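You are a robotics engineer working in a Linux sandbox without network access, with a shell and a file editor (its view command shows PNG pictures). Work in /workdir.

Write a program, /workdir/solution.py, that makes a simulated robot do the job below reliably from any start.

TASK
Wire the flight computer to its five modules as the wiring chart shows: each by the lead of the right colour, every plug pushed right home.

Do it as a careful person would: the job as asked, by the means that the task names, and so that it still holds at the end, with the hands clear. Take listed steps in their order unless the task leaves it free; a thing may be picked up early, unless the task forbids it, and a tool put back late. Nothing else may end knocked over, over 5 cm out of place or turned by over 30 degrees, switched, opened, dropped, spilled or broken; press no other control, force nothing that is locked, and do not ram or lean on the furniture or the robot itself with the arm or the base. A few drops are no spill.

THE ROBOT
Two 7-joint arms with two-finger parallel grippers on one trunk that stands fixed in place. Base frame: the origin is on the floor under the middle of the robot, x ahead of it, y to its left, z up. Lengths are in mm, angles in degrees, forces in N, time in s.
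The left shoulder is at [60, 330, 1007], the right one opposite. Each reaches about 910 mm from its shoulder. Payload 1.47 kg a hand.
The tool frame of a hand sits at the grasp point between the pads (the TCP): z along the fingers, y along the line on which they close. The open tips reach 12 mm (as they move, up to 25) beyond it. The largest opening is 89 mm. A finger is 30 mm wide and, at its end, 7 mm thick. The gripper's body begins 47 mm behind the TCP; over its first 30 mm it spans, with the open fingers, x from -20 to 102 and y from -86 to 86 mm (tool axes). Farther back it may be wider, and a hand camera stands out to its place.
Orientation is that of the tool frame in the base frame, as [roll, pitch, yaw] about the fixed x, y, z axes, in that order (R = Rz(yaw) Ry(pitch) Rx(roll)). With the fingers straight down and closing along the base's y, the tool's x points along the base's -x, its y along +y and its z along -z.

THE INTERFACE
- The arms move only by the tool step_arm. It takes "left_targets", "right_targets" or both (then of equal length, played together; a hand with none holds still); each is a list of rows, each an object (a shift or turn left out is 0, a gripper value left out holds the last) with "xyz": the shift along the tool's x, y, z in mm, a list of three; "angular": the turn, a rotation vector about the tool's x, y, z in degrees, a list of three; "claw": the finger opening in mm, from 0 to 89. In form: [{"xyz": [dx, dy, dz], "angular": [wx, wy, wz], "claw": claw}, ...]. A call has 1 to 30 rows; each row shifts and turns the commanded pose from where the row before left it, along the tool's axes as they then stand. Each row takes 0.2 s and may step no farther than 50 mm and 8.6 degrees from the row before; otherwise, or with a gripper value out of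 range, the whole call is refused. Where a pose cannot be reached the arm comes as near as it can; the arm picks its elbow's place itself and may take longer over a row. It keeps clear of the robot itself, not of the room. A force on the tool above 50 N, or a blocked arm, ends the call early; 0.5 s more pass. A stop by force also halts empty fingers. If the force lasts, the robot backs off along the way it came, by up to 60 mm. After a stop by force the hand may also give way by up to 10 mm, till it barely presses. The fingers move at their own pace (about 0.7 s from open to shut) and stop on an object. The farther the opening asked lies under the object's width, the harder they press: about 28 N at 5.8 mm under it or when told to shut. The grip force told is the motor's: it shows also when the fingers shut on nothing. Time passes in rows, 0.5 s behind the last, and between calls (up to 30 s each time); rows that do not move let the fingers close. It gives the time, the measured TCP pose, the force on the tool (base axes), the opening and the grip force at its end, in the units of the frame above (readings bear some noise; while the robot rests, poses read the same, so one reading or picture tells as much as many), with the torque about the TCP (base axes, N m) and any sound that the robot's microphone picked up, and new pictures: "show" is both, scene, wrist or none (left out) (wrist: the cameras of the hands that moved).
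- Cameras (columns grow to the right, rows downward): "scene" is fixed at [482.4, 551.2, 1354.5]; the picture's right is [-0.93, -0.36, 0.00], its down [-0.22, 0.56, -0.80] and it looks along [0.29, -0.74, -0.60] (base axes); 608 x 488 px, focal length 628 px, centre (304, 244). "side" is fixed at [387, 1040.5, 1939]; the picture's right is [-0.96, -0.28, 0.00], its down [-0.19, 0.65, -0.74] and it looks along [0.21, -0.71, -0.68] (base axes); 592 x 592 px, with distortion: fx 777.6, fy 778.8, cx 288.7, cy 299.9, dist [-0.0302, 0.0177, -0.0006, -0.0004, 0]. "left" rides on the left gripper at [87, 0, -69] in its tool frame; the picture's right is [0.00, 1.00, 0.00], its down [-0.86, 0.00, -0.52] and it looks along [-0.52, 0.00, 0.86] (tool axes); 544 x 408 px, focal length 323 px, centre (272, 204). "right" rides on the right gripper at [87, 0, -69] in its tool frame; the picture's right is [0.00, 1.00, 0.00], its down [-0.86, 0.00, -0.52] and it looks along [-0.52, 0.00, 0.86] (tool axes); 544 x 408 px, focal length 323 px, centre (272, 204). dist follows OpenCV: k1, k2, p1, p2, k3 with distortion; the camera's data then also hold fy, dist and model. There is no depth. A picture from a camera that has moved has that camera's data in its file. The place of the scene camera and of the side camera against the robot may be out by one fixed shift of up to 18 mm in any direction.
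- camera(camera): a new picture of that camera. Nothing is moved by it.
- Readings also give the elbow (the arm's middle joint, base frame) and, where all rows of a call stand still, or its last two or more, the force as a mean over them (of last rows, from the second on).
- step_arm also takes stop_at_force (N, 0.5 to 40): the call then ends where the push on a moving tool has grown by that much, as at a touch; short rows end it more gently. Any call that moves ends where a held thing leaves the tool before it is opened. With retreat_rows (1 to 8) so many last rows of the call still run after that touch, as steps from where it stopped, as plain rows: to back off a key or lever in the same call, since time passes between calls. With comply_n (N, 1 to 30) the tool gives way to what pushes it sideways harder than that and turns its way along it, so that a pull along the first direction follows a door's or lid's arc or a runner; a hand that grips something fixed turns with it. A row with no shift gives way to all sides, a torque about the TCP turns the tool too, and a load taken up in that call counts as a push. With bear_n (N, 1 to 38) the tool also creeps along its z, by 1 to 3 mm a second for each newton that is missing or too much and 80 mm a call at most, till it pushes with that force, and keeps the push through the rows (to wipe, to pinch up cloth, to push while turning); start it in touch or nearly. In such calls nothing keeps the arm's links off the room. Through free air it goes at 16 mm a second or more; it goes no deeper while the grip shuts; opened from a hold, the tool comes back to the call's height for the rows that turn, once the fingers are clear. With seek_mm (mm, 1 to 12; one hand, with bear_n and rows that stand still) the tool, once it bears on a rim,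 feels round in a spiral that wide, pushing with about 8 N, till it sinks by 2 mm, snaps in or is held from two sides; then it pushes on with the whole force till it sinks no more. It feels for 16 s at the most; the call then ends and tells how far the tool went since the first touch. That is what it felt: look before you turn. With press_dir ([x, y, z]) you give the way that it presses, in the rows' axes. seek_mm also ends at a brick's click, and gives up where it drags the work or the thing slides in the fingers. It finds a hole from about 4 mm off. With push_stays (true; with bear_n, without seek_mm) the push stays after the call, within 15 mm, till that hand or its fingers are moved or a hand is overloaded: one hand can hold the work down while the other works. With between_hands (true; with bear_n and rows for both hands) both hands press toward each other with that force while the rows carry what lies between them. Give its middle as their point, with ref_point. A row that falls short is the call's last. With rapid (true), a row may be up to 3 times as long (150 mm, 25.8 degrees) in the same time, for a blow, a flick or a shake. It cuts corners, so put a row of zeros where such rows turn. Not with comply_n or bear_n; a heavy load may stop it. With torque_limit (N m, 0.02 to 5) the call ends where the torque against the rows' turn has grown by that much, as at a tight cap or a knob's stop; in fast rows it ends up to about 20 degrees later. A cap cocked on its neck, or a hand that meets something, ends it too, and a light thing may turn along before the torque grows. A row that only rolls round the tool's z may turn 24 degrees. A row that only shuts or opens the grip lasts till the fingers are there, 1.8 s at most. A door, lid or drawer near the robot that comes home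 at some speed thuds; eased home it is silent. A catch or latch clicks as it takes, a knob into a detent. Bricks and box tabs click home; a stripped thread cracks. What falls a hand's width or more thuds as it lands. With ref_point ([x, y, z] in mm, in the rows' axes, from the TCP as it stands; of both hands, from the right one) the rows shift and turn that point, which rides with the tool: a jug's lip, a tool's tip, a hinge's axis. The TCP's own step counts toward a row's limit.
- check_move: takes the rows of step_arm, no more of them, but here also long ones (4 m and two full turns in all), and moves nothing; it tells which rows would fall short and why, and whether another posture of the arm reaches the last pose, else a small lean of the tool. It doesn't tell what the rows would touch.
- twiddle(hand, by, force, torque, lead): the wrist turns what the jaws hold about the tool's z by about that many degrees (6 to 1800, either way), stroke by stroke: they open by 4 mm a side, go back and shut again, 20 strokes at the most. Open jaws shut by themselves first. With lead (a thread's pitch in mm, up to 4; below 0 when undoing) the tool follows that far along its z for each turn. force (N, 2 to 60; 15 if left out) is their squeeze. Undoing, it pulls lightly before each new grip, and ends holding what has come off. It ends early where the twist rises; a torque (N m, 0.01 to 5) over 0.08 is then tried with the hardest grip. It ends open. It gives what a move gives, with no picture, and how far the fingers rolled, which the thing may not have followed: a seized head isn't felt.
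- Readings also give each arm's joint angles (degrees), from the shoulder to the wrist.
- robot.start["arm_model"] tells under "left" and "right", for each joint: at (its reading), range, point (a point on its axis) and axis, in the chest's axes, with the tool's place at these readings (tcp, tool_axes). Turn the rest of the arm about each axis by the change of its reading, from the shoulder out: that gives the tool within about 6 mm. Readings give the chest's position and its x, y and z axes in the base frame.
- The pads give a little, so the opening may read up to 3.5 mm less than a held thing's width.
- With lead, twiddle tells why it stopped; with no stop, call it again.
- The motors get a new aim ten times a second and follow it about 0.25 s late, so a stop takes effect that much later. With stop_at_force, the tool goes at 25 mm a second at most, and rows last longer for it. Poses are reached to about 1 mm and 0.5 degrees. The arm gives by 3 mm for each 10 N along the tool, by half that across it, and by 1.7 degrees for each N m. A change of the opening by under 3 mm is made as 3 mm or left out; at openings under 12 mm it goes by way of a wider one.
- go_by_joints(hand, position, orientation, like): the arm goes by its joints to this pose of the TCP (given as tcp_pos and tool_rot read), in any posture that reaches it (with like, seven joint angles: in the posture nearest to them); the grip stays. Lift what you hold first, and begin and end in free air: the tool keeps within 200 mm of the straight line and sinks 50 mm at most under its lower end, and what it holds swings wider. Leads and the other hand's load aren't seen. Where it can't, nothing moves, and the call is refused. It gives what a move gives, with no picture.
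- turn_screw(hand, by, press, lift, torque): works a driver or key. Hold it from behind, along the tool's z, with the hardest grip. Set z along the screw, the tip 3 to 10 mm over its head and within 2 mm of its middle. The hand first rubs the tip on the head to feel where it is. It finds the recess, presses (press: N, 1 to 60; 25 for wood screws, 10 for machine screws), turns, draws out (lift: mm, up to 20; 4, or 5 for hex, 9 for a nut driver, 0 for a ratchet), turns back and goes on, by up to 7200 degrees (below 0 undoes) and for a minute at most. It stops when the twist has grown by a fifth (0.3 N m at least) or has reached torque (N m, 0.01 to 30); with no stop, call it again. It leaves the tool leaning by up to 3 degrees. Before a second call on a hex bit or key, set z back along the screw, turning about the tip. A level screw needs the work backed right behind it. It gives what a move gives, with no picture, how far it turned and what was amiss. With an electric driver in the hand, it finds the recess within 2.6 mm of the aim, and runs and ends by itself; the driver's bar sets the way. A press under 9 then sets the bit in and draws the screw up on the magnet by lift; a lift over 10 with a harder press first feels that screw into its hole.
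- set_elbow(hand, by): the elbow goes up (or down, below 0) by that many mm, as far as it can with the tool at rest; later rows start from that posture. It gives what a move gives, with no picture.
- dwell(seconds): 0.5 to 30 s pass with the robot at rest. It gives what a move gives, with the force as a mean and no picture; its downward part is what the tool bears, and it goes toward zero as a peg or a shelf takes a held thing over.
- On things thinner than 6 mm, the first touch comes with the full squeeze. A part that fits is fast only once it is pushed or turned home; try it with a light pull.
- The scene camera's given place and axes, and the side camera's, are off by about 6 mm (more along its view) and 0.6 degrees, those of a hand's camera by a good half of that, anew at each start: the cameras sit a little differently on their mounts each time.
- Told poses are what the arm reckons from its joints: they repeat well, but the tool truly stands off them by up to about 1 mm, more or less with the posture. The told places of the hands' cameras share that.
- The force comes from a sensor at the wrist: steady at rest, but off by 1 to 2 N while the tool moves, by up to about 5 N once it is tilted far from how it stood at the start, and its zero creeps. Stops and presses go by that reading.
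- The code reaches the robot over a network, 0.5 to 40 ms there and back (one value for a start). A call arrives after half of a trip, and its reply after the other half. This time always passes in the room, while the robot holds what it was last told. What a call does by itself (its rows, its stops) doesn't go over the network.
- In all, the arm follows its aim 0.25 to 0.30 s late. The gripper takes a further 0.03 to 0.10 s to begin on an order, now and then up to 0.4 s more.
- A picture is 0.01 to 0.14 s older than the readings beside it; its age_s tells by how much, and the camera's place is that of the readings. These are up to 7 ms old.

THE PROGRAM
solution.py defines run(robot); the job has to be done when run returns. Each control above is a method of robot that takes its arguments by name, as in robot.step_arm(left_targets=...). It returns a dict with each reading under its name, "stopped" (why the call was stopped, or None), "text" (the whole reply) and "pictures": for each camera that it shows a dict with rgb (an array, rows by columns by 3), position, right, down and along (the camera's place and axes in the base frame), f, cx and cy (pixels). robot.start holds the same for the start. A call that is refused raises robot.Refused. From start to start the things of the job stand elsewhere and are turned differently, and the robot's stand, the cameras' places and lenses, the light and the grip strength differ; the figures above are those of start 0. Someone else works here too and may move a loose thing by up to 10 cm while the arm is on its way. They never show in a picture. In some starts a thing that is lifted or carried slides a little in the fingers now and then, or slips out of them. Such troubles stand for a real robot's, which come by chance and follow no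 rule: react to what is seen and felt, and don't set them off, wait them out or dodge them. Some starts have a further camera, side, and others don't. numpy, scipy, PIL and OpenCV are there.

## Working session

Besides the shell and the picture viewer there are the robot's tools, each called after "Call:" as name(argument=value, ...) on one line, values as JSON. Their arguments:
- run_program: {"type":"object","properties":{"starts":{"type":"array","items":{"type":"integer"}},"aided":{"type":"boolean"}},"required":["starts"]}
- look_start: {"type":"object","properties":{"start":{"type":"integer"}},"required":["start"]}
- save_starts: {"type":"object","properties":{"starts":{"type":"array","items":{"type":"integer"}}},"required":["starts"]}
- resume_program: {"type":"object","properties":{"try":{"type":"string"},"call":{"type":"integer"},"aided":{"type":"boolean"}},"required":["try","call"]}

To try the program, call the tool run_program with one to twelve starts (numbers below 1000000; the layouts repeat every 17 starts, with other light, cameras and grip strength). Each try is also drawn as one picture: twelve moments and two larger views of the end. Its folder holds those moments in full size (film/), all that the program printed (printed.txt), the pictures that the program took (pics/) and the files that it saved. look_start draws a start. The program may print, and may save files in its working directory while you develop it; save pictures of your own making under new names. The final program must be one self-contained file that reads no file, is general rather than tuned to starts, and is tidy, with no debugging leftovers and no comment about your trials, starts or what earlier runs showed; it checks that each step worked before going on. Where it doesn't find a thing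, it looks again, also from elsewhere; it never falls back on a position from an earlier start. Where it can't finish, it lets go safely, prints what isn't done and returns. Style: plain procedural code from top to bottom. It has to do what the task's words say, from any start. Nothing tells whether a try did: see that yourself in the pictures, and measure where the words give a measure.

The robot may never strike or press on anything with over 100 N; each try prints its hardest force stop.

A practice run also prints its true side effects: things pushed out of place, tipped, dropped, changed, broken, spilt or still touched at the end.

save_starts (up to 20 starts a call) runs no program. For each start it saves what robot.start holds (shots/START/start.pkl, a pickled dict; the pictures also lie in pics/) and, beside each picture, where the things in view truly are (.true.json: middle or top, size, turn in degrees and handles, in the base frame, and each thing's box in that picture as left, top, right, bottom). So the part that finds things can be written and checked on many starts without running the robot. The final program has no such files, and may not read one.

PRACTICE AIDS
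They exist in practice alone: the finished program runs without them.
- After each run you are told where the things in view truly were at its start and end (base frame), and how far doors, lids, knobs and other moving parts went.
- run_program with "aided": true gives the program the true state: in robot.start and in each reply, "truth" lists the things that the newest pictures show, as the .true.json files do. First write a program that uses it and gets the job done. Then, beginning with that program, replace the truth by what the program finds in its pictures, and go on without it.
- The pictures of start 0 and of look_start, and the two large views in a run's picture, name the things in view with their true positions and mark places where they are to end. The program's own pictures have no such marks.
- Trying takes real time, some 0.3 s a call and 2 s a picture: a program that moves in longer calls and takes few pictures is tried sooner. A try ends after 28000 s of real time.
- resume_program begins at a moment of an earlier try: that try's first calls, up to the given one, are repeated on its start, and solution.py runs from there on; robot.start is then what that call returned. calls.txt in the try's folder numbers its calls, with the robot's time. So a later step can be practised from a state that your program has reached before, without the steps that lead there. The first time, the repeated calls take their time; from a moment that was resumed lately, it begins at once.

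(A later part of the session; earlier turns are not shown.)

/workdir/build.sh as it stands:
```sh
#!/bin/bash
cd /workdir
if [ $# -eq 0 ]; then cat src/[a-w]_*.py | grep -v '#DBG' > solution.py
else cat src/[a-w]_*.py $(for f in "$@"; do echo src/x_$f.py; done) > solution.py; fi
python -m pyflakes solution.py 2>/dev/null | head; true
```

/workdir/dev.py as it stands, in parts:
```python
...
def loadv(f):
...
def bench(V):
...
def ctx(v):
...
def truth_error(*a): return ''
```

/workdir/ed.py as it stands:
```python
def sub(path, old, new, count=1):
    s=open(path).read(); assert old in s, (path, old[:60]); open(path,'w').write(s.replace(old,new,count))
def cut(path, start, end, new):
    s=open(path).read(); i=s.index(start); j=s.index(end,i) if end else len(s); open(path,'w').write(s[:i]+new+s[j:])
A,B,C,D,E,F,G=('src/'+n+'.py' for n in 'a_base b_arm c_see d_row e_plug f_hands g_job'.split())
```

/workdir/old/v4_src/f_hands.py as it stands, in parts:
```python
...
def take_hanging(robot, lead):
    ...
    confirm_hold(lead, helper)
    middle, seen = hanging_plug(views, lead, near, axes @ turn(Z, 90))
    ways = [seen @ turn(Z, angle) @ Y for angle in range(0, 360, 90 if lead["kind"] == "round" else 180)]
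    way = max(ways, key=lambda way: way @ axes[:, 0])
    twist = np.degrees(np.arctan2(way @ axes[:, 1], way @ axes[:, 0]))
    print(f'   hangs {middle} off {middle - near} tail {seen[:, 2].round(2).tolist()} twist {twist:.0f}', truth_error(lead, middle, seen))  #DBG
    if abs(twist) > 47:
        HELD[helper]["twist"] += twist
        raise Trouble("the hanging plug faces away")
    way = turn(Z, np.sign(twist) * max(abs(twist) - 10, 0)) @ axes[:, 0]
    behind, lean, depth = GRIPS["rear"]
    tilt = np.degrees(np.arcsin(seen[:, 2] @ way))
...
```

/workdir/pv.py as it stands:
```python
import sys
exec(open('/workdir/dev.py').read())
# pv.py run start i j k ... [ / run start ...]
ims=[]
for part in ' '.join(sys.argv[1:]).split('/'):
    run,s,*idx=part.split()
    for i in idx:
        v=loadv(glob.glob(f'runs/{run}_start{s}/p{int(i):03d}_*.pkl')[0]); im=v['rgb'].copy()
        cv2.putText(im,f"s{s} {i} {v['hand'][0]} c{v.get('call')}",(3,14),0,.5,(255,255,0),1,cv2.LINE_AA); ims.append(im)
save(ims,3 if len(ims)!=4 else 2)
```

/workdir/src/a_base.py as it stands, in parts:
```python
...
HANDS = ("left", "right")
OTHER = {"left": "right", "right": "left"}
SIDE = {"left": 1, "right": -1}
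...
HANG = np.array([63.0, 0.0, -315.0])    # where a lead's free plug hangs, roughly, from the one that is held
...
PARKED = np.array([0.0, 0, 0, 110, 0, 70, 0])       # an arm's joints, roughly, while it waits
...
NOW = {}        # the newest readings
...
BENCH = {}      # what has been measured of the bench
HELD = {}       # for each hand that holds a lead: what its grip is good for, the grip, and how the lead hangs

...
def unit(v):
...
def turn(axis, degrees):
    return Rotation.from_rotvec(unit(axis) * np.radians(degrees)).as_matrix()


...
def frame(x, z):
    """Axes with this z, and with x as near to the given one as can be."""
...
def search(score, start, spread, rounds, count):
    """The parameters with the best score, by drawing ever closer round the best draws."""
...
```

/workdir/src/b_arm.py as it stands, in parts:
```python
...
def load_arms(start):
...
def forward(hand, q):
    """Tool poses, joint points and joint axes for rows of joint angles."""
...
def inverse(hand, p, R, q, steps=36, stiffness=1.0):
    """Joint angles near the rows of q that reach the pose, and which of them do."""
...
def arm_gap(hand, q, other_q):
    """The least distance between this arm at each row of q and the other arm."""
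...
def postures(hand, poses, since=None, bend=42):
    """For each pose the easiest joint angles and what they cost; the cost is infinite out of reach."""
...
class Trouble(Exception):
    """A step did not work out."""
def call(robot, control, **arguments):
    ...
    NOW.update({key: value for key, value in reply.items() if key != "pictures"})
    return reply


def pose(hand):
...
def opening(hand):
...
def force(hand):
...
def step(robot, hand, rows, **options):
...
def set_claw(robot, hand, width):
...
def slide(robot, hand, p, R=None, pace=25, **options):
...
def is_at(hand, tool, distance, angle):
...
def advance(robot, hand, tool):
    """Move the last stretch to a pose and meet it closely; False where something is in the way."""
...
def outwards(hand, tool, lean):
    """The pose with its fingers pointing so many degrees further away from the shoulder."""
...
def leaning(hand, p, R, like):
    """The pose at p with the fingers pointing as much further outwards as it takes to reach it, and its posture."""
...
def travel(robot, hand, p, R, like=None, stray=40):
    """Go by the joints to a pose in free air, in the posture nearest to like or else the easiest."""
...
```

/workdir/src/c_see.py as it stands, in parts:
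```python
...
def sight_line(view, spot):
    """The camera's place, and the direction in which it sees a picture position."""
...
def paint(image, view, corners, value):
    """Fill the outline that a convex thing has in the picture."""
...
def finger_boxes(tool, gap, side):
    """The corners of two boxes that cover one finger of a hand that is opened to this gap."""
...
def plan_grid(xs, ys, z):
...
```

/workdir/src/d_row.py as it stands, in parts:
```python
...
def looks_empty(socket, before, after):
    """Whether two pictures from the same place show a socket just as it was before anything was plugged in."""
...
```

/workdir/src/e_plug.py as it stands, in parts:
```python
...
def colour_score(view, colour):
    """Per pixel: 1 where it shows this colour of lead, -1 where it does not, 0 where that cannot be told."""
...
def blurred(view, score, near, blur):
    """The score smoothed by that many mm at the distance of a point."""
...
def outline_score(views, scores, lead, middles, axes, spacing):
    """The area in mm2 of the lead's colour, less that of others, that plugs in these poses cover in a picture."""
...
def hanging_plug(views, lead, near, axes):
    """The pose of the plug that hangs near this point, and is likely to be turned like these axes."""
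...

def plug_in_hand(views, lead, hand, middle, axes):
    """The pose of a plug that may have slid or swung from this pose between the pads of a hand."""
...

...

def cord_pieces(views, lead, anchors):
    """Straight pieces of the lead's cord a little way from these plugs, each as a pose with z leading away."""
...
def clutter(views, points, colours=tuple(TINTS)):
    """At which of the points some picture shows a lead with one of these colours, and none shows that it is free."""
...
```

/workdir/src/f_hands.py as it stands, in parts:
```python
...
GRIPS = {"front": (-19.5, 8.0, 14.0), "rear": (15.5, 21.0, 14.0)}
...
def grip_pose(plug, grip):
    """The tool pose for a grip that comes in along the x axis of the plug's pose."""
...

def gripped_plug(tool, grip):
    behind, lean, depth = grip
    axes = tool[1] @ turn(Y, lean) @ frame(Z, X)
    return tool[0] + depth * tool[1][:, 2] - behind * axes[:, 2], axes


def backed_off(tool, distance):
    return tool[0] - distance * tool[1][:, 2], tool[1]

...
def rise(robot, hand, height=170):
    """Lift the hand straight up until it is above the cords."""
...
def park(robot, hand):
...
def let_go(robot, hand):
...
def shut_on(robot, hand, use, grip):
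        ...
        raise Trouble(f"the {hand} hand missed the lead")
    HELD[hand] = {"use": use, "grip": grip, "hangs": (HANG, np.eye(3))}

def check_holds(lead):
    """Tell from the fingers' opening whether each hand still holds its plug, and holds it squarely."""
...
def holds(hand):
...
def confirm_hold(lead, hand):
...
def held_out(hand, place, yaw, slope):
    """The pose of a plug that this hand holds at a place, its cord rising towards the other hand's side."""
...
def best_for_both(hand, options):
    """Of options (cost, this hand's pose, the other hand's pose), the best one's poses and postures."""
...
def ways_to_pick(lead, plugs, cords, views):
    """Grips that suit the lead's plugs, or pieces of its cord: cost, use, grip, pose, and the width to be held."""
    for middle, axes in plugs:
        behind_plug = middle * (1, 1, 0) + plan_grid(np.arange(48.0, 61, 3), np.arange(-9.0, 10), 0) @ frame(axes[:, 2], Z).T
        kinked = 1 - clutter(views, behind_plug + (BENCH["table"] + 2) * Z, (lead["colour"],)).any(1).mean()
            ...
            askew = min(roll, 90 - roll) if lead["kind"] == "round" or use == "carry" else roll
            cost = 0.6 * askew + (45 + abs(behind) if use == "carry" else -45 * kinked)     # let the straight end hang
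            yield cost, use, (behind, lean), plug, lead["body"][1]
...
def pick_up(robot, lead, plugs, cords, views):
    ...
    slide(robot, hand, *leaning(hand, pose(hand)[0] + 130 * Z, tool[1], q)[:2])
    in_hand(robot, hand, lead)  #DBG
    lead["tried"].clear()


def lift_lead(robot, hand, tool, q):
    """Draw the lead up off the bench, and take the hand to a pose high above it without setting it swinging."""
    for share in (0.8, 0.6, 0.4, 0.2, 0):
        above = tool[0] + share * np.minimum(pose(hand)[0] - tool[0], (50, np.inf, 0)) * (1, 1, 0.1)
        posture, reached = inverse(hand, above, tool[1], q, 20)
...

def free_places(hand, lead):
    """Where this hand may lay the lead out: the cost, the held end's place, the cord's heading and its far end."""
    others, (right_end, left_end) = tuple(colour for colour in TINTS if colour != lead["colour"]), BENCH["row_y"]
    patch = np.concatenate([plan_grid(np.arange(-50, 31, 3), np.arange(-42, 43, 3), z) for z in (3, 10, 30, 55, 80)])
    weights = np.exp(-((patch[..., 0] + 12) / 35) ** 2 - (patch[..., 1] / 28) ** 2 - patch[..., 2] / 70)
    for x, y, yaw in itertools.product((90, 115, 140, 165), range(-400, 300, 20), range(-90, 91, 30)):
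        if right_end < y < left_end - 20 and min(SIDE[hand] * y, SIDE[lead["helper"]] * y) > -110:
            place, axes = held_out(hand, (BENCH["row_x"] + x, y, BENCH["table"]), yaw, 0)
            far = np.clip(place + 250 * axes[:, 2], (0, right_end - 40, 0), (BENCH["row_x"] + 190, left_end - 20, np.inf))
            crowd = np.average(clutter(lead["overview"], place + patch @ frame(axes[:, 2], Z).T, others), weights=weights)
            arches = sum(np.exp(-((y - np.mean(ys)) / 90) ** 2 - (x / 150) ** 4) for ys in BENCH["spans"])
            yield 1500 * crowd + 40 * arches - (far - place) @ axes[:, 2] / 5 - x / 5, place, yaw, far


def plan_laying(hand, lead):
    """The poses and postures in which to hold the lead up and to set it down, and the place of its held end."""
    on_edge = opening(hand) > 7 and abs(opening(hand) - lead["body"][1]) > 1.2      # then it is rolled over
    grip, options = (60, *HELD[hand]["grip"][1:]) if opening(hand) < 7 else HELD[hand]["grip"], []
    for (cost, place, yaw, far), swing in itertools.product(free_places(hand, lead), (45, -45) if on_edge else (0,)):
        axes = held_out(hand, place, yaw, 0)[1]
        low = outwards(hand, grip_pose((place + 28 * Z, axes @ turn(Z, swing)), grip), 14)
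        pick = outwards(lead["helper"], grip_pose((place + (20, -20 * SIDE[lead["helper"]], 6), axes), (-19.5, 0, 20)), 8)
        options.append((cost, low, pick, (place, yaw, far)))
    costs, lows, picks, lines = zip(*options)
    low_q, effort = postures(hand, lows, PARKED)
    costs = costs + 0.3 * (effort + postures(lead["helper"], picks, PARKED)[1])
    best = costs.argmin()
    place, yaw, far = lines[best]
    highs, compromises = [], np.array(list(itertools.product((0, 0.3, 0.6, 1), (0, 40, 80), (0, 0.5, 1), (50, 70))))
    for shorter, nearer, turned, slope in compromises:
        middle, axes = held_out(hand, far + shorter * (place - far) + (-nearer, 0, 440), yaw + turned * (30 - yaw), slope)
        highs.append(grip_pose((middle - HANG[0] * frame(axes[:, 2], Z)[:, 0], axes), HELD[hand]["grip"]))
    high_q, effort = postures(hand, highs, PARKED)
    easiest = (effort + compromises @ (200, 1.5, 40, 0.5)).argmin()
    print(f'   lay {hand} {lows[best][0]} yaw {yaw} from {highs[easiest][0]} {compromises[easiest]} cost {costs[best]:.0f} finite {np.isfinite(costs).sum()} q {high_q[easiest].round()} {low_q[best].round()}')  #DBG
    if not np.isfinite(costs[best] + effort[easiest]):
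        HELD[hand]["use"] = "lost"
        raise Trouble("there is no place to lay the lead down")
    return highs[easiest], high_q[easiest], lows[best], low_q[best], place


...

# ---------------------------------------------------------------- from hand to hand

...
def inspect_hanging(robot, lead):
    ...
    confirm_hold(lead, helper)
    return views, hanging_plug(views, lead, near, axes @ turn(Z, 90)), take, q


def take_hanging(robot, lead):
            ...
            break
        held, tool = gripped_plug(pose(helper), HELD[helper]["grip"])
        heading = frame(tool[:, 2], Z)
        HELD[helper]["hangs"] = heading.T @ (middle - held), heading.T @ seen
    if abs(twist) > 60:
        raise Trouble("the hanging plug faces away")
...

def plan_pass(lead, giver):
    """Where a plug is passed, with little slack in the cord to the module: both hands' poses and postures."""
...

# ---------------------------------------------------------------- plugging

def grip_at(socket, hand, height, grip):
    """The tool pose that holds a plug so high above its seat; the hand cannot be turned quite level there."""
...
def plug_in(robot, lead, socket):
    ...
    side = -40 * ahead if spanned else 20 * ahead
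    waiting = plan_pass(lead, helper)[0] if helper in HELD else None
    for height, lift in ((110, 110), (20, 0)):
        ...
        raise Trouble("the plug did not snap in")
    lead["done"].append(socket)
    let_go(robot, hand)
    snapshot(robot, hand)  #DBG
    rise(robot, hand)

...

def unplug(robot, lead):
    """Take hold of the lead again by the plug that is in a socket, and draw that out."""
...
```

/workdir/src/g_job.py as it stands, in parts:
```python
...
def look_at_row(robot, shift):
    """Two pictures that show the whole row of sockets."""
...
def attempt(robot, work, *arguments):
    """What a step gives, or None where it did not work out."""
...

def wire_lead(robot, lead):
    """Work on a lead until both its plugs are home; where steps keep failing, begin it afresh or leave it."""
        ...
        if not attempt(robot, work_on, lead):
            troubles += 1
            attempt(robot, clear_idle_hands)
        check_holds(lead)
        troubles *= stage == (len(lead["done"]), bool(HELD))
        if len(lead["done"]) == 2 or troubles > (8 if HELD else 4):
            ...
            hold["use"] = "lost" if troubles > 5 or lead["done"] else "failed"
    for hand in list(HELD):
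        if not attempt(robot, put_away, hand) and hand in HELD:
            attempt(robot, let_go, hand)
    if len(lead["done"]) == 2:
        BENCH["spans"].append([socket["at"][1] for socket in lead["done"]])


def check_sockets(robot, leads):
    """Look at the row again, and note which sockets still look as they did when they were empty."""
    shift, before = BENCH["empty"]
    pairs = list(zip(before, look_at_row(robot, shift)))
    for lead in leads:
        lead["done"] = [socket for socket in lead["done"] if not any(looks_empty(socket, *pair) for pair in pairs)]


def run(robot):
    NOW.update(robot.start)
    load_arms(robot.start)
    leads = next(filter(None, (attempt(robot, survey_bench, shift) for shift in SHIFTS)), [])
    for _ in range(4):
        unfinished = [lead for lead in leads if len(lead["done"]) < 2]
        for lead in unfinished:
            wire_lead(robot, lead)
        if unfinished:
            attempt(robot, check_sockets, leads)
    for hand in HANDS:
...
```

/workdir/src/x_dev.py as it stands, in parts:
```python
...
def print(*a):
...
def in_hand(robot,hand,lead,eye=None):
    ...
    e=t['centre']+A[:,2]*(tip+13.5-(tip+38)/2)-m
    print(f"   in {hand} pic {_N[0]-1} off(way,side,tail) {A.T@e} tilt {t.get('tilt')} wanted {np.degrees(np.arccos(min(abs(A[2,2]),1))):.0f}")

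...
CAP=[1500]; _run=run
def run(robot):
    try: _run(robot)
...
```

View /workdir/start0/pics/000_side.png

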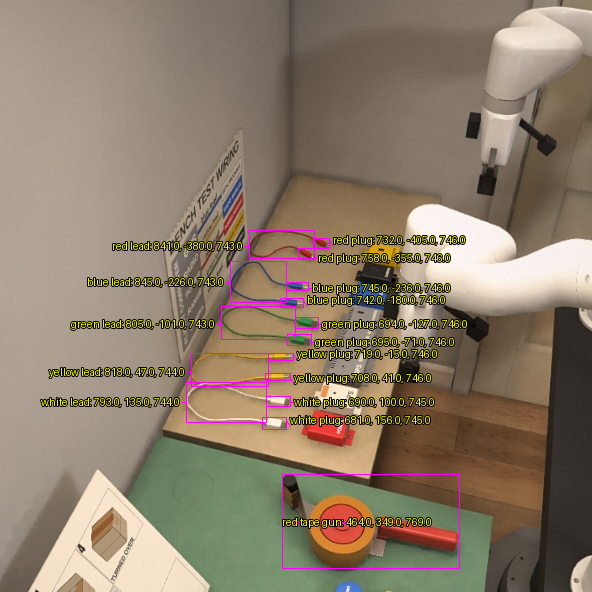

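```bash
cd /workdir && python t48.py | sed 's/_start/s/; s/_left/L/; s/_right/R/' | paste - -
```

```text
026s13 b p030R true 1,-1,0 seen -13,31,8 area 416	026s13 w p048L true 1,-1,0 seen -2,53,5 area 405
026s13 y p070L true -0,1,-1 seen -4,53,4 area 335	026s13 r p092R true 1,-2,-2 seen -7,53,8 area 362
026s13 g p116L true -3,-22,-0 seen 0,54,0 area 358	026s14 b p042R true 3,4,-3 seen -13,29,6 area 395
026s14 w p060L true 4,-2,-2 seen -6,39,8 area 407	026s14 y p083L true 2,1,-2 seen -9,40,4 area 373
026s14 r p107R true 0,-3,-3 seen -6,52,5 area 352	026s14 g p131L true 2,-6,-2 seen -11,36,10 area 497
026s3 b p026R true 0,-1,-0 seen -10,37,5 area 391	026s3 w p044L true 2,-4,-3 seen -10,56,9 area 451
026s3 y p071L true 0,-3,-4 seen -5,52,5 area 336	026s3 r p096R true 2,-3,-3 seen -5,54,5 area 341
026s3 g p120L true -2,-18,-1 seen 0,29,0 area 383	026s5 b p031R true 2,-4,-3 seen -5,52,5 area 314
026s5 w p049L true 2,-2,-0 seen 0,9,3 area 503	026s5 y p071L true 6,38,-7 seen -0,77,-1 area 261
026s5 r p114R true 1,-2,-2 seen -9,44,8 area 377	026s5 g p136L true -1,0,-1 seen -10,30,4 area 508
026s6 b p026R true -0,-2,-2 seen -5,58,5 area 326	026s6 w p049L true 1,-3,-0 seen -1,26,4 area 417
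026s6 y p071L true 1,-2,-3 seen -4,51,3 area 341	026s6 r p091R true 1,-3,-3 seen -5,51,6 area 350
026s6 g p109L true 1,-4,-2 seen -10,28,4 area 494	026s9 b p026R true 0,-4,-2 seen -10,43,10 area 355
026s9 w p044L true 1,-3,-1 seen -6,46,6 area 474	026s9 y p079L true 0,-1,-3 seen -0,69,1 area 298
026s9 r p099R true 0,-4,-2 seen -5,55,6 area 340	
```

```bash
cd /workdir && ./first.sh 026 13 845 2; ./first.sh 026 13 991 2; python pv.py 026 13 133 134 135 137 147 150
```

```text
== start 13
845s call 671 pic 130 green done 0 L None R rear
 !! refused right [ 575.9 -339. 938.3] [ 15. 6. 5. 136. 84. -28. -64.] -> [ 582.7 -289.5 938.4] [101. 14. -94. 133. 4. 24. 24.] other [ 420. 380.1 104
 !! refused right [ 583. -290.5 937.9] [ -1. 21. 18. 96. 150. -44. -129.] -> [ 589.6 -239.4 938.7] [ 10. 3. -3. 125. 21. 34. 13.] other [ 420.1 379.9 
 !! refused right [ 589.4 -238.7 938.7] [ -23. 32. 41. 84. 167. -51. -142.] -> [ 596.5 -189.2 939. ] [ 1. 6. 4. 126. 74. 40. -30.] other [ 420.1 379.9
 !! refused right [ 596.6 -189. 938.7] [ -54. 54. 79. 97. 160. -34. -144.] -> [ 603.3 -139.1 939.4] [ -0. 15. 3. 132. 119. 66. -76.] other [ 420.1 379
 in right pic 130 [ 0.9 -0.8 -0. ] tilt 75 wanted 75
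 slid [ 1.8 2.5 -0.3] area 62 err [0.4 0.9 0.7] tilt 75 yaw 36.0 z [921.0, 947.0]
 arrived True dF [ 0.2 -0.1 0.1] grip -19.5
 taken 15.5 13.2 dF [1.8 1.4 0. ]
 in left pic 133 [ 0.9 0.1 -0.2] tilt 75 wanted 75
877s call 695 pic 134 green done 0 L front R None
 hangs [ 678.3 -161.6 941.8] off [20.3 17.7 22.7] tail [-0.65, 0.03, 0.76] twist 76 awk 0.00 err [ 0.9 1.3 -0. ] tilt 42 yaw -91.0 z [917.0, 965.0]
Trouble: there is no place that both hands reach
== start 13
991s call 779 pic 147 green done 0 L None R None
 seen [ 741.7 -104.4 752.7] tail [0.34, 0.83, -0.45] thin [0.93, -0.36, 0.03] err [0.3 2.8 3.2] tilt 99 yaw -114.0 z [738.0, 762.0]
 choice right carry [ 0. 0. 19.] at [680. -45.9 747.1] width 3.4 cost 77 way [-0.0, 0.0, -1.0]
 !! stopped 803 step_arm stopped in row 4 (right hand): the force on the tool changed by as much as was asked; the commanded pose now l
 shut 3.3 F [-0.3 -0.3 0.6]
 in right pic 151 [ 73.1 15.5 -73.8] tilt 61 wanted 90
1025s call 807 pic 152 green done 0 L None R carry
 lay right [723. 40. 786.8] yaw -90 from [ 656. -111.3 1192.1] [ 0. 0. 0.5 50. ] cost -37 finite 85
```

View /workdir/v/a.png

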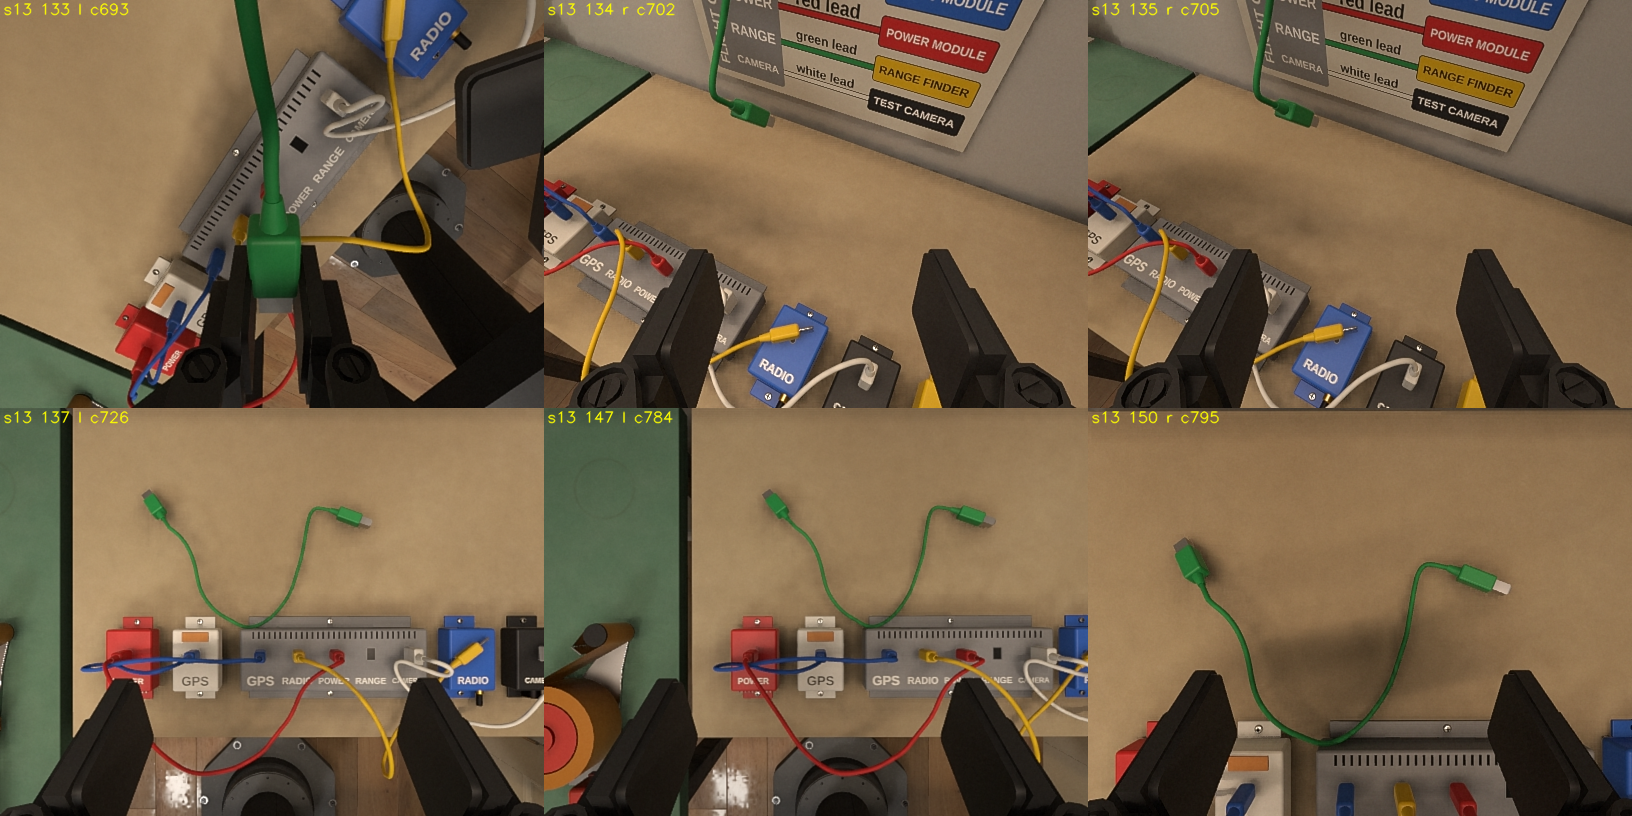

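```bash
cd /workdir && for s in 3 13; do awk '/green done/{f=1} f' runs/026_start$s/log.txt | grep -m12 "choice\|relook\|in left\|  shut" | sed 's/ q \[.*//; s/off(way,side,tail)//; s/  */ /g' | cut -c1-150; echo; done; grep -h "in \(left\|right\) pic" runs/026_start*/log.txt | awk '{d=$(NF-2)-$NF; if (d>9||d<-9) n++; t++} END{print n,t}'
```

```text
 choice right carry [ 0. 0. 20.5] at [ 721.1 -121.2 747.5] width 15.5 cost 76 way [-0.06, 0.04, -1.0]
 relook [ 0.3 -0.7 -0.8] tail [0.93, -0.37, -0.01] share 1.00 err [1.4 0.5 0.8] tilt 90 yaw -112.0 z [740.0, 753.0]
 shut 15.7 F [-1. -0.3 0.2]
 choice left front [-19.5 0. 19. ] at [730.2 58.2 750.1] width 15.5 cost 47 way [0.05, -0.04, -1.0]
 relook [-0.1 0.5 -1.6] tail [-0.06, -1.0, -0.07] share 0.97 err [ 0.1 -1.4 -1.4] tilt 76 yaw 175.0 z [737.0, 763.0]
 shut 15.7 F [-0.2 -0.2 -0.4]
 in left pic 111 [-2. 0.4 -1.1] tilt 75 wanted 88
 relook [ 0.6 -0. -0.1] tail [0.01, -0.01, 1.0] share 0.99 err [0.1 0.9 2. ] tilt 3 yaw 8.0 z [893.0, 945.0]
 shut 12.9 F [-0.9 -2. 1.3] lean 21
 in left pic 119 [-2.1 1.1 -0.7] tilt 57 wanted 75
 in left pic 122 [-2. 0.7 -0. ] tilt 57 wanted 75
 in left pic 125 [-1.9 0.9 -0.7] tilt 57 wanted 75

 choice right carry [ 0. 0. 20.5] at [ 698.2 -168. 746.7] width 15.5 cost 75 way [-0.02, 0.04, -1.0]
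 relook [ 0.4 -0.7 0.1] tail [0.85, -0.53, -0.04] share 1.00 err [ 0.7 -0.2 0.8] tilt 90 yaw -122.0 z [740.0, 753.0]
 shut 15.8 F [-0.3 -0.1 0.6]
 choice left front [-19.5 0. 19. ] at [730.2 64.7 751.2] width 15.5 cost 49 way [0.06, -0.08, -0.99]
 relook [-0.1 0.1 -1.7] tail [0.14, -0.99, -0.02] share 0.98 err [-0. -0.2 -2.5] tilt 68 yaw -174.0 z [737.0, 768.0]
 shut 15.5 F [-0.1 -0.2 1.8]
 in left pic 107 [-2.3 -0.3 -0.8] tilt 66 wanted 88
 relook [ 0.6 -0.2 -0.2] tail [0.04, 0.01, 1.0] share 0.98 err [-0. 0.3 0.9] tilt 3 yaw 23.0 z [898.0, 950.0]
 shut 13.2 F [1.2 1.1 1.4] lean 21
 in left pic 115 [-2.6 -0.1 -0.2] tilt 53 wanted 75
 in left pic 118 [-2.5 -0.7 -0.6] tilt 53 wanted 75
 in left pic 121 [-2.4 -0.3 -0.6] tilt 53 wanted 75

15 221
```

```bash
cd /workdir && cp -r src old/v6_src
python - <<'Q'
from ed import *
sub(A,'''    return Rotation.from_rotvec(unit(axis) * np.radians(degrees)).as_matrix()''','''    return Rotation.from_rotvec(np.multiply.outer(degrees, unit(axis)), degrees=True).as_matrix()''')
sub(A,'''HELD = {}  ''','''POPS = []       # the times at which a plug was heard to come out by accident
HELD = {}  ''')
sub(B,'''    return reply
''','''    if "pop" in reply["text"]:
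        POPS.append(NOW["time"])
    return reply
''')
cut(E,'def plug_in_hand(','def cord_pieces(','')
cut(F,'def gripped_plug(','def backed_off(','''def gripped_plug(tool, grip):
    """The pose of the plug that a tool holds with this grip, or with each of several."""
    behind, lean, depth = np.moveaxis(np.array(grip, float)[..., None], -2, 0)
    axes = tool[1] @ turn(Y, lean[..., 0]) @ frame(Z, X)
    return tool[0] + depth * tool[1][:, 2] - behind * axes[..., 2], axes


''')
sub(F,'''"hangs": (HANG, np.eye(3))}''','''"hangs": (HANG, np.eye(3)), "felt": False}''')
sub(F,'''    for middle, axes in plugs:
        behind_plug''','''    for rank, (middle, axes) in enumerate(sorted(plugs, key=lambda plug: -SIDE[lead["helper"]] * plug[0][1])):
        behind_plug''')
sub(F,'''(45 + abs(behind) if use == "carry" else -45 * kinked)''','''(40 + 20 * rank + abs(behind) if use == "carry" else -45 * kinked)''')
cut(F,'def free_places(','# ---------------------------------------------------------------- from hand','''def free_places(hand, lead):
    """Where this hand may put its end of the lead down so that the cord trails behind it: cost, place and axes."""
    (middle, held), (right_end, left_end) = gripped_plug(pose(hand), HELD[hand]["grip"]), BENCH["row_y"]
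    heading = frame(held[:, 2], Z)[:, 0]
    patch = np.concatenate([plan_grid(np.arange(-50, 31, 3), np.arange(-42, 43, 3), z) for z in (3, 10, 30, 55, 80)])
    weights = np.exp(-((patch[..., 0] + 12) / 35) ** 2 - (patch[..., 1] / 28) ** 2 - patch[..., 2] / 70)
    for x, y, yaw in itertools.product((90, 115, 140, 165), range(-400, 300, 20), range(-90, 91, 30)):
        if right_end < y < left_end - 20 and min(SIDE[hand] * y, SIDE[lead["helper"]] * y) > -110:
            place, axes = held_out(hand, (BENCH["row_x"] + x, y, BENCH["table"]), yaw, 0)
            crowd = np.average(clutter(lead["overview"], place + patch @ frame(axes[:, 2], Z).T), weights=weights)
            arches = sum(np.exp(-((y - np.mean(ys)) / 90) ** 2 - (x / 150) ** 4) for ys in BENCH["spans"])
            _, aside, drawn = (middle + 120 * heading - place) @ axes
            trailing = abs(aside) / 3 + abs(drawn - 170) / 5 - 60 * heading @ axes[:, 2]
            yield 1000 * crowd + 40 * arches + trailing, place, axes


def plan_laying(hand, lead):
    """The pose and the posture in which to let the lead go, and the place where its end comes to lie."""
    helper, options = lead["helper"], []
    on_edge = opening(hand) > 7 and abs(opening(hand) - lead["body"][1]) > 1.2      # then it is rolled over
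    grip = (60, *HELD[hand]["grip"][1:]) if opening(hand) < 7 else HELD[hand]["grip"]
    for (cost, place, axes), swing in itertools.product(free_places(hand, lead), (45, -45) if on_edge else (0,)):
        low = outwards(hand, grip_pose((place + 24 * Z, axes @ turn(Z, swing)), grip), 8)
        pick = outwards(helper, grip_pose((place + (20, -20 * SIDE[helper], 6), axes), (-19.5, 0, 20)), 8)
        options.append((cost, low, pick, place))
    costs, lows, picks, places = zip(*options)
    qs, efforts = postures(hand, lows, PARKED)
    costs = costs + 0.3 * (efforts + postures(helper, picks, PARKED)[1])
    best = costs.argmin()
    print(f'   lay {hand} from {pose(hand)[0]} {pose(hand)[1][:, 0]} to {lows[best][0]} {lows[best][1][:, 0]} cost {costs[best]:.0f} finite {np.isfinite(costs).sum()} q {qs[best].round()}')  #DBG
    if not np.isfinite(costs[best]):
        HELD[hand]["use"] = "lost"
        raise Trouble("there is no place to lay the lead down")
    return lows[best], qs[best], places[best]


def lay_down(robot, hand, lead):
    """Put the held end of the lead on a free place of the bench where the helping hand can pick it up well."""
    low, q, place = plan_laying(hand, lead)
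    park(robot, OTHER[hand])
    if pose(hand)[0][2] > BENCH["top"] + 300:       # the end that hangs is to land behind the sockets
        slide(robot, hand, pose(hand)[0] + (70, 0, -130), pace=12)
    travel(robot, hand, *leaning(hand, low[0] + 90 * Z, low[1], q), stray=30)
    advance(robot, hand, low)
    if holds(hand) == "failed":       # the other end may serve better
        lead["tried"].append(place)
    let_go(robot, hand)
    rise(robot, hand)


''')
sub(F,'''    return views, hanging_plug(views, lead, near, axes @ turn(Z, 90)), take, q
''','''    middle, seen = hanging_plug(views, lead, near, axes @ turn(Z, 90))
    return views, (middle, frame(axes[:, 1], seen[:, 2]) if HELD[helper]["felt"] else seen), take, q


def note_hang(hand, middle, axes):
    """Keep where and how the free plug hangs from the one that this hand holds."""
    held, held_axes = gripped_plug(pose(hand), HELD[hand]["grip"])
    heading = frame(held_axes[:, 2], Z)
    HELD[hand]["hangs"] = heading.T @ (middle - held), heading.T @ axes
''')
cut(F,'''        held, tool = gripped_plug(pose(helper), HELD[helper]["grip"])
        heading''','''    if abs(twist) > 60''','''        note_hang(helper, middle, seen)
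''')
sub(F,'''    in_hand(robot, hand, lead)  #DBG
    travel(robot, hand, pose(hand)[0] + 10 * Z''','''    in_hand(robot, hand, lead)  #DBG
    if opening(hand) > lead["body"][0] + 1:     # the fingers tell better than the pictures which way it faces
        cornerwise = abs(opening(hand) - lead["body"][1]) > 1.2
        note_hang(helper, middle, frame(way, seen[:, 2]) @ turn(Z, 45 * cornerwise))
        HELD[helper]["felt"] = True
        del HELD[hand]
        raise Trouble("the hanging plug was not taken across its thin side")
    travel(robot, hand, pose(hand)[0] + 10 * Z''')
cut(F,'def plan_pass(','# ---------------------------------------------------------------- plugging','''def taking_grip(lead, giver):
    """The grip with which the other hand takes the held plug so that their fingers pass, and what it is good for."""
    use, theirs = "rear" if giver == lead["helper"] else "front", HELD[giver]["grip"][0]
    behind, lean, depth = GRIPS[use]
    aim = max(behind, theirs + 35) if use == "rear" else min(behind, theirs - 35)
    return use if abs(aim - behind) < 6.5 else "carry", (aim, lean, depth)


def plan_pass(lead, giver, before_row):
    """Where a plug is held out to the other hand: both hands' poses and postures.

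    Behind the row it shows well against the bench. Before the row, a cord that is
    plugged in at its other end bends away from the hand that comes from the side.
    """
    helper, taker, options = lead["helper"], OTHER[giver], []
    grips = {giver: HELD[giver]["grip"], taker: taking_grip(lead, giver)[1]}
    xs, yaws = ((-60, -35), np.array([90, 80]) + 12 * (lead["snags"] % 3)) if before_row else ((70, 45), (75, 55))
    for x, y, yaw, slope in itertools.product(xs, (220, 245), yaws, (15, 30)):
        place = (lead["done"] + lead["sockets"])[0]["at"] + (x, SIDE[helper] * y, 180 - (y - 220) * 0.6)
        middle, axes = held_out(helper, place, yaw, slope)
        tools = {hand: grip_pose((middle, axes @ turn(Z, SIDE[helper] * 90 * (hand != helper))), grips[hand])
                 for hand in HANDS}
        options.append((2 * slope + abs(x - xs[0]) / 2 + abs(yaw - yaws[0]) + y / 4, tools[giver], tools[taker]))
    return best_for_both(giver, options)


def grip_seen(view, lead, hand):
    """The grip that a picture from the side shows this hand to have; a plug can slide or swing between the pads."""
    tool, grip = pose(hand), np.array(HELD[hand]["grip"])
    score, hidden = colour_score(view, lead["colour"]), np.zeros(view["rgb"].shape[:2], np.uint8)
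    for corners in finger_boxes(tool, opening(hand), np.sign((sight_line(view, 0j)[0] - tool[0]) @ tool[1][:, 1])):
        paint(hidden, view, corners, 1)
    score[(hidden > 0) & (score < 0.5)] = 0
    roll = turn(Z, 90 * (opening(hand) < np.mean(lead["body"][:2])))

    def fit(grips, blur=0.9):
        middles, axes = gripped_plug(tool, grips)
        area = outline_score([view], [blurred(view, score, tool[0], blur)], lead, middles, axes @ roll, 2.2 * blur)
        return area - np.abs(grips - grip) @ (1, 0.6, 1)

    tries = grip + list(itertools.product(range(-28, 29, 4), range(-75, 76, 15), range(-16, 17, 4)))
    seen, area = search(fit, tries[fit(tries, 1.6).argmax()], (2, 6, 2), 8, 100)
    print(f'   slid {seen - grip} area {area:.0f}', truth_error(lead, *gripped_plug(tool, seen)))  #DBG
    return np.where(np.abs(seen - grip) > (3.5, 8, 3.5), seen, grip)


def inspect_held(robot, lead, giver):
    """Show the held plug to the other hand's camera, and note how it lies in the fingers."""
    taker, from_above = OTHER[giver], giver != lead["helper"]
    show, show_q, take, _ = plan_pass(lead, giver, from_above and bool(lead["done"]))
    if not is_at(giver, show, 5, 3):
        rise(robot, giver)
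        travel(robot, giver, *show, like=show_q, stray=30)
    middle, axes = gripped_plug(show, HELD[giver]["grip"])
    slanting = grip_pose((middle, axes @ turn(Z, SIDE[giver] * 45)), (0, -5, 125))
    set_claw(robot, taker, lead["body"][1] + 18)
    travel(robot, taker, *(backed_off(take, 70) if from_above else slanting))
    confirm_hold(lead, giver)
    in_hand(robot, giver, lead, taker)  #DBG
    behind, lean, depth = grip_seen(snapshot(robot, taker), lead, giver)
    clear = np.clip(lean, 10, 45) if from_above else np.clip(lean, -60, 12)     # of the other hand's fingers
    if abs(lean - clear) > 20 or opening(giver) < 5:
        HELD[giver]["use"] = "lost"
        raise Trouble(f"the plug cannot be taken from the {giver} hand")
    HELD[giver]["grip"] = behind, clear, depth


def pass_plug(robot, giver, lead):
    """Let the other hand take the held plug by its free end, from a quarter turn further round."""
    inspect_held(robot, lead, giver)
    taker, (use, grip) = OTHER[giver], taking_grip(lead, giver)
    give, give_q, take, take_q = plan_pass(lead, giver, bool(lead["done"]))
    for hand, tool, q in ((taker, backed_off(take, 55), take_q), (giver, give, give_q)):
        if not is_at(hand, tool, 1, 1):
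            travel(robot, hand, *tool, like=q, stray=20)
    confirm_hold(lead, giver)
    call(robot, "camera", camera="scene")  #DBG
    free = force(taker)
    arrived = advance(robot, taker, take)
    print(f'   arrived {arrived} dF {force(taker) - free} grip {grip[0]:.1f}')  #DBG
    if arrived:
        shut_on(robot, taker, use, grip)
    print(f'   taken {opening(taker)} {opening(giver)} dF {force(taker) - free}')  #DBG
    call(robot, "camera", camera="scene")  #DBG
    if not arrived or (force(taker) - free) @ take[1][:, 0] > 4:
        HELD.pop(taker, None)
        lead["snags"] += 1
        raise Trouble(f"the cord is in the way of the {taker} hand")
    let_go(robot, giver)
    in_hand(robot, taker, lead)  #DBG
    park(robot, giver)
    check_holds(lead)
    if holds(taker) not in GRIPS:
        raise Trouble(f"the {taker} hand does not hold the plug well")


''')
sub(F,'plan_pass(lead, helper)[0] if','plan_pass(lead, helper, False)[0] if')
cut(F,'def unplug(',None,'''def grip_seated(robot, lead, socket):
    """Give the plug in this socket the rear grip; from then on it does not count as plugged in."""
    hand = OTHER[lead["helper"]]
    tool = grip_at(socket, hand, 0, GRIPS["rear"])
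    park(robot, lead["helper"])
    set_claw(robot, hand, lead["body"][0] + 14)
    travel(robot, hand, backed_off(tool, 70)[0] + 130 * Z, tool[1], like=postures(hand, [tool])[0][0])
    slide(robot, hand, *backed_off(tool, 70))
    if not advance(robot, hand, tool):
        raise Trouble("the hand did not get to the plug in its socket")
    lead["done"] = [other for other in lead["done"] if other is not socket]
    shut_on(robot, hand, "rear", GRIPS["rear"])
    return hand


def unplug(robot, lead):
    """Take hold of the lead again by the plug that is in a socket, and draw that out."""
    hand, accidents = grip_seated(robot, lead, lead["done"][0]), len(POPS)
    slide(robot, hand, pose(hand)[0] + 25 * Z, pace=4)
    del POPS[accidents:]
    rise(robot, hand)


def press_home(robot, lead, socket):
    """Feel whether a plug is still in its socket, and push it home once more."""
    hand = grip_seated(robot, lead, socket)
    confirm_hold(lead, hand)
    z0 = pose(hand)[0]  #DBG
    step(robot, hand, [{}] * 8, bear_n=27, comply_n=4, press_dir=(pose(hand)[1].T @ -Z).tolist())
    print(f"   !! pressed {lead['colour']} went {pose(hand)[0] - z0} snap {'snap' in NOW['text']}")  #DBG
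    lead["done"].append(socket)
    let_go(robot, hand)
    rise(robot, hand)
''')
sub(F,'''    lead["done"].append(socket)
    let_go(robot, hand)
    snapshot''','''    lead["done"].append(socket)
    socket["pulled"] = False
    let_go(robot, hand)
    snapshot''')
sub(G,'''            troubles += 1
''','''            troubles += 1
            for socket in lead["done"]:
                socket["pulled"] = True
''')
cut(G,'    for hand in list(HELD):\n        if not attempt(robot, put_away','    if len(lead["done"]) == 2:\n        BENCH','''    empty_hands(robot)
''')
sub(G,'''def wire_lead(''','''def empty_hands(robot):
    for hand in list(HELD):
        if not attempt(robot, put_away, hand) and hand in HELD:
            attempt(robot, let_go, hand)


def wire_lead(''')
cut(G,'def check_sockets(','def run(','''def check_sockets(robot, leads):
    """Look for sockets that are empty again, and press home the plugs whose cords may have been pulled."""
    shift, before = BENCH["empty"]
    pairs = list(zip(before, look_at_row(robot, shift)))
    expected = sum(len(lead["done"]) for lead in leads) - len(POPS)
    POPS.clear()
    for lead in leads:
        lead["done"] = [socket for socket in lead["done"] if not any(looks_empty(socket, *pair) for pair in pairs)]
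    for lead, socket in [(lead, socket) for lead in leads[::-1] for socket in lead["done"]]:
        if socket["pulled"] or sum(len(lead["done"]) for lead in leads) > expected:
            socket["pulled"] = False
            if not attempt(robot, press_home, lead, socket):
                HELD.clear()
                attempt(robot, clear_idle_hands)


''')
sub(G,'''        if unfinished:
            attempt''','''        if unfinished or POPS:
            attempt''')
Q
./build.sh dev; cat > t44.py <<'Q'
exec(open('dev.py').read())
st=pickle.load(open('shots/0/start.pkl','rb')); load_arms(st); NOW.update(st)
v=loadv(glob.glob('runs/025_start8/p020_*.pkl')[0]); ctx(v); y0=BENCH['row_y']
import builtins
for shift in (-50,100):
  BENCH['row_y']=(y0[0]+shift,y0[1]+shift)
  for name,helper,ym in (('red','right',145),('blue','right',70),('yellow','left',-240),('green','left',-390)):
    HELD.clear(); HELD[helper]=dict(grip=(-19.5,0,20))
    for br in (False,True):
      lead=dict(helper=helper,snags=0,done=[],sockets=[dict(at=np.array([583,ym+shift,769.]))])
      builtins.print(name[0],shift,int(br),end=''); 
      try: give,gq,take,tq=plan_pass(lead,helper,br)
      except Trouble as t: print(t); continue
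      if not br:
        m,ax=gripped_plug(give,HELD[helper]['grip']); look=grip_pose((m,ax@turn(Z,SIDE[helper]*45)),(0,-5,125)); q,c=postures(OTHER[helper],[look],tq); print('     look',look[0],q[0].round(),c.round(),arm_gap(OTHER[helper],q,gq).round())
      else:
        q,ok=inverse(OTHER[helper],*backed_off(take,55),tq,14); print('     pre',q[0].round(),ok,'wrist',forward(OTHER[helper],q)[2][0,5].round(),forward(OTHER[helper],q)[2][0,3].round())
Q
python t44.py | sed 's/  */ /g; s/\. / /g'
```

```text
r -50 0 both #0 cost 121 right [ 646.8 -148.2 963.3] [ 11 23 2 90 14 61 -68.] other [ 645.5 -102.5 954.3] [ 39 47 -3 106 2 -57 77.]
 look [ 559.3 -134.4 1031.2] [ 79 26 -33 91 -39 44 146.] [37.] [7.]
r -50 1 both #0 cost 134 right [ 523 -149 963.3] [ 11 3 5 116 17 58 -83.] other [ 509.9 -105.2 954.3] [ 75 41 -17 122 45 -64 71.]
 pre [ 83 36 -19 131 49 -67 73.] [ True] wrist [220 -2 907.] [ 103 121 1214.]
b -50 0 both #0 cost 124 right [ 646.8 -223.2 963.3] [ 5 21 0 93 16 62 -76.] other [ 645.5 -177.5 954.3] [ 48 54 -6 92 12 -50 74.]
 look [ 559.3 -209.4 1031.2] [ 75 40 -28 70 -32 53 143.] [31.] [-13.]
b -50 1 both #0 cost 133 right [ 523 -224 963.3] [ 3 0 3 119 17 60 -92.] other [ 509.9 -180.2 954.3] [ 85 51 -25 104 58 -53 65.]
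 pre [ 90 45 -24 114 60 -58 65.] [ True] wrist [217 -87 908.] [ 79 88 1180.]
y -50 0 both #0 cost 133 left [646.8 -46.8 963.3] [ 28 39 2 65 10 65 -49.] other [645.5 -92.5 954.3] [ 5 38 9 126 -25 -68 78.]
 look [ 559.3 -60.6 1031.2] [ 18 -3 17 124 -61 33 151.] [35.] [7.]
y -50 1 both #0 cost 157 left [523 -46 963.3] [ 30 18 6 97 12 56 -61.] other [509.9 -89.8 954.3] [ 34 27 1 152 15 -84 75.]
 pre [ 40 23 -1 162 18 -90 78.] [ True] wrist [ 223 -200 907.] [ 186 -225 1255.]
g -50 0 both #14 cost 166 left [ 614.2 -175.3 948.3] [ 43 52 -4 47 8 67 -16.] other [ 628.7 -218.7 939.3] [ -8 19 -1 126 109 72 -72.]
 look [ 536.8 -218.2 1016.2] [-16 -22 37 146 66 6 11.] [54.] [7.]
g -50 1 both #0 cost 173 left [ 523 -196 963.3] [ 42 40 6 64 7 65 -46.] other [ 509.9 -239.8 954.3] [ 2 25 -1 161 -19 -90 74.]
 pre [ -8 22 4 171 -24 -93 69.] [False] wrist [ 218 -338 907.] [ 219 -349 1258.]
r 100 0 both #0 cost 130 right [646.8 1.8 963.3] [ 24 34 2 74 11 63 -53.] other [645.5 47.5 954.3] [ 14 39 6 123 -18 -66 78.]
 look [ 559.3 15.6 1031.2] [ 41 26 14 86 119 -55 -26.] [39.] [-18.]
r 100 1 both #0 cost 148 right [523 1 963.3] [ 24 14 8 104 13 56 -65.] other [509.9 44.8 954.3] [ 42 29 2 147 23 -81 74.]
 pre [ 50 25 -2 157 27 -85 77.] [ True] wrist [222 154 907.] [ 171 201 1251.]
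b 100 0 both #0 cost 124 right [646.8 -73.2 963.3] [ 18 27 3 84 13 61 -60.] other [645.5 -27.5 954.3] [ 28 42 1 116 -8 -63 78.]
 look [ 559.3 -59.4 1031.2] [ 47 12 -0 105 -58 45 155.] [39.] [7.]
b 100 1 both #0 cost 141 right [523 -74 963.3] [ 21 7 3 111 16 56 -74.] other [509.9 -30.2 954.3] [ 51 34 3 135 34 -76 68.]
 pre [ 61 29 -3 145 39 -79 73.] [ True] wrist [220 73 907.] [ 153 167 1238.]
y 100 0 both #0 cost 122 left [646.8 103.2 963.3] [ 15 25 3 87 13 60 -64.] other [645.5 57.5 954.3] [ 33 44 -1 112 -4 -61 78.]
 look [ 559.3 89.4 1031.2] [ 50 16 -1 100 -57 48 155.] [38.] [7.]
y 100 1 both #0 cost 139 left [523 104 963.3] [ 17 5 4 114 16 57 -78.] other [509.9 60.2 954.3] [ 53 36 3 129 37 -74 65.]
 pre [ 64 31 -2 139 42 -76 70.] [ True] wrist [219 -40 907.] [ 149 -155 1231.]
g 100 0 both #0 cost 133 left [646.8 -46.8 963.3] [ 28 39 2 65 10 65 -49.] other [645.5 -92.5 954.3] [ 5 38 9 126 -25 -68 78.]
 look [ 559.3 -60.6 1031.2] [ 18 -3 17 124 -61 33 151.] [35.] [7.]
g 100 1 both #0 cost 157 left [523 -46 963.3] [ 30 18 6 97 12 56 -61.] other [509.9 -89.8 954.3] [ 34 27 1 152 15 -84 75.]
 pre [ 40 23 -1 162 18 -90 78.] [ True] wrist [ 223 -200 907.] [ 186 -225 1255.]
```

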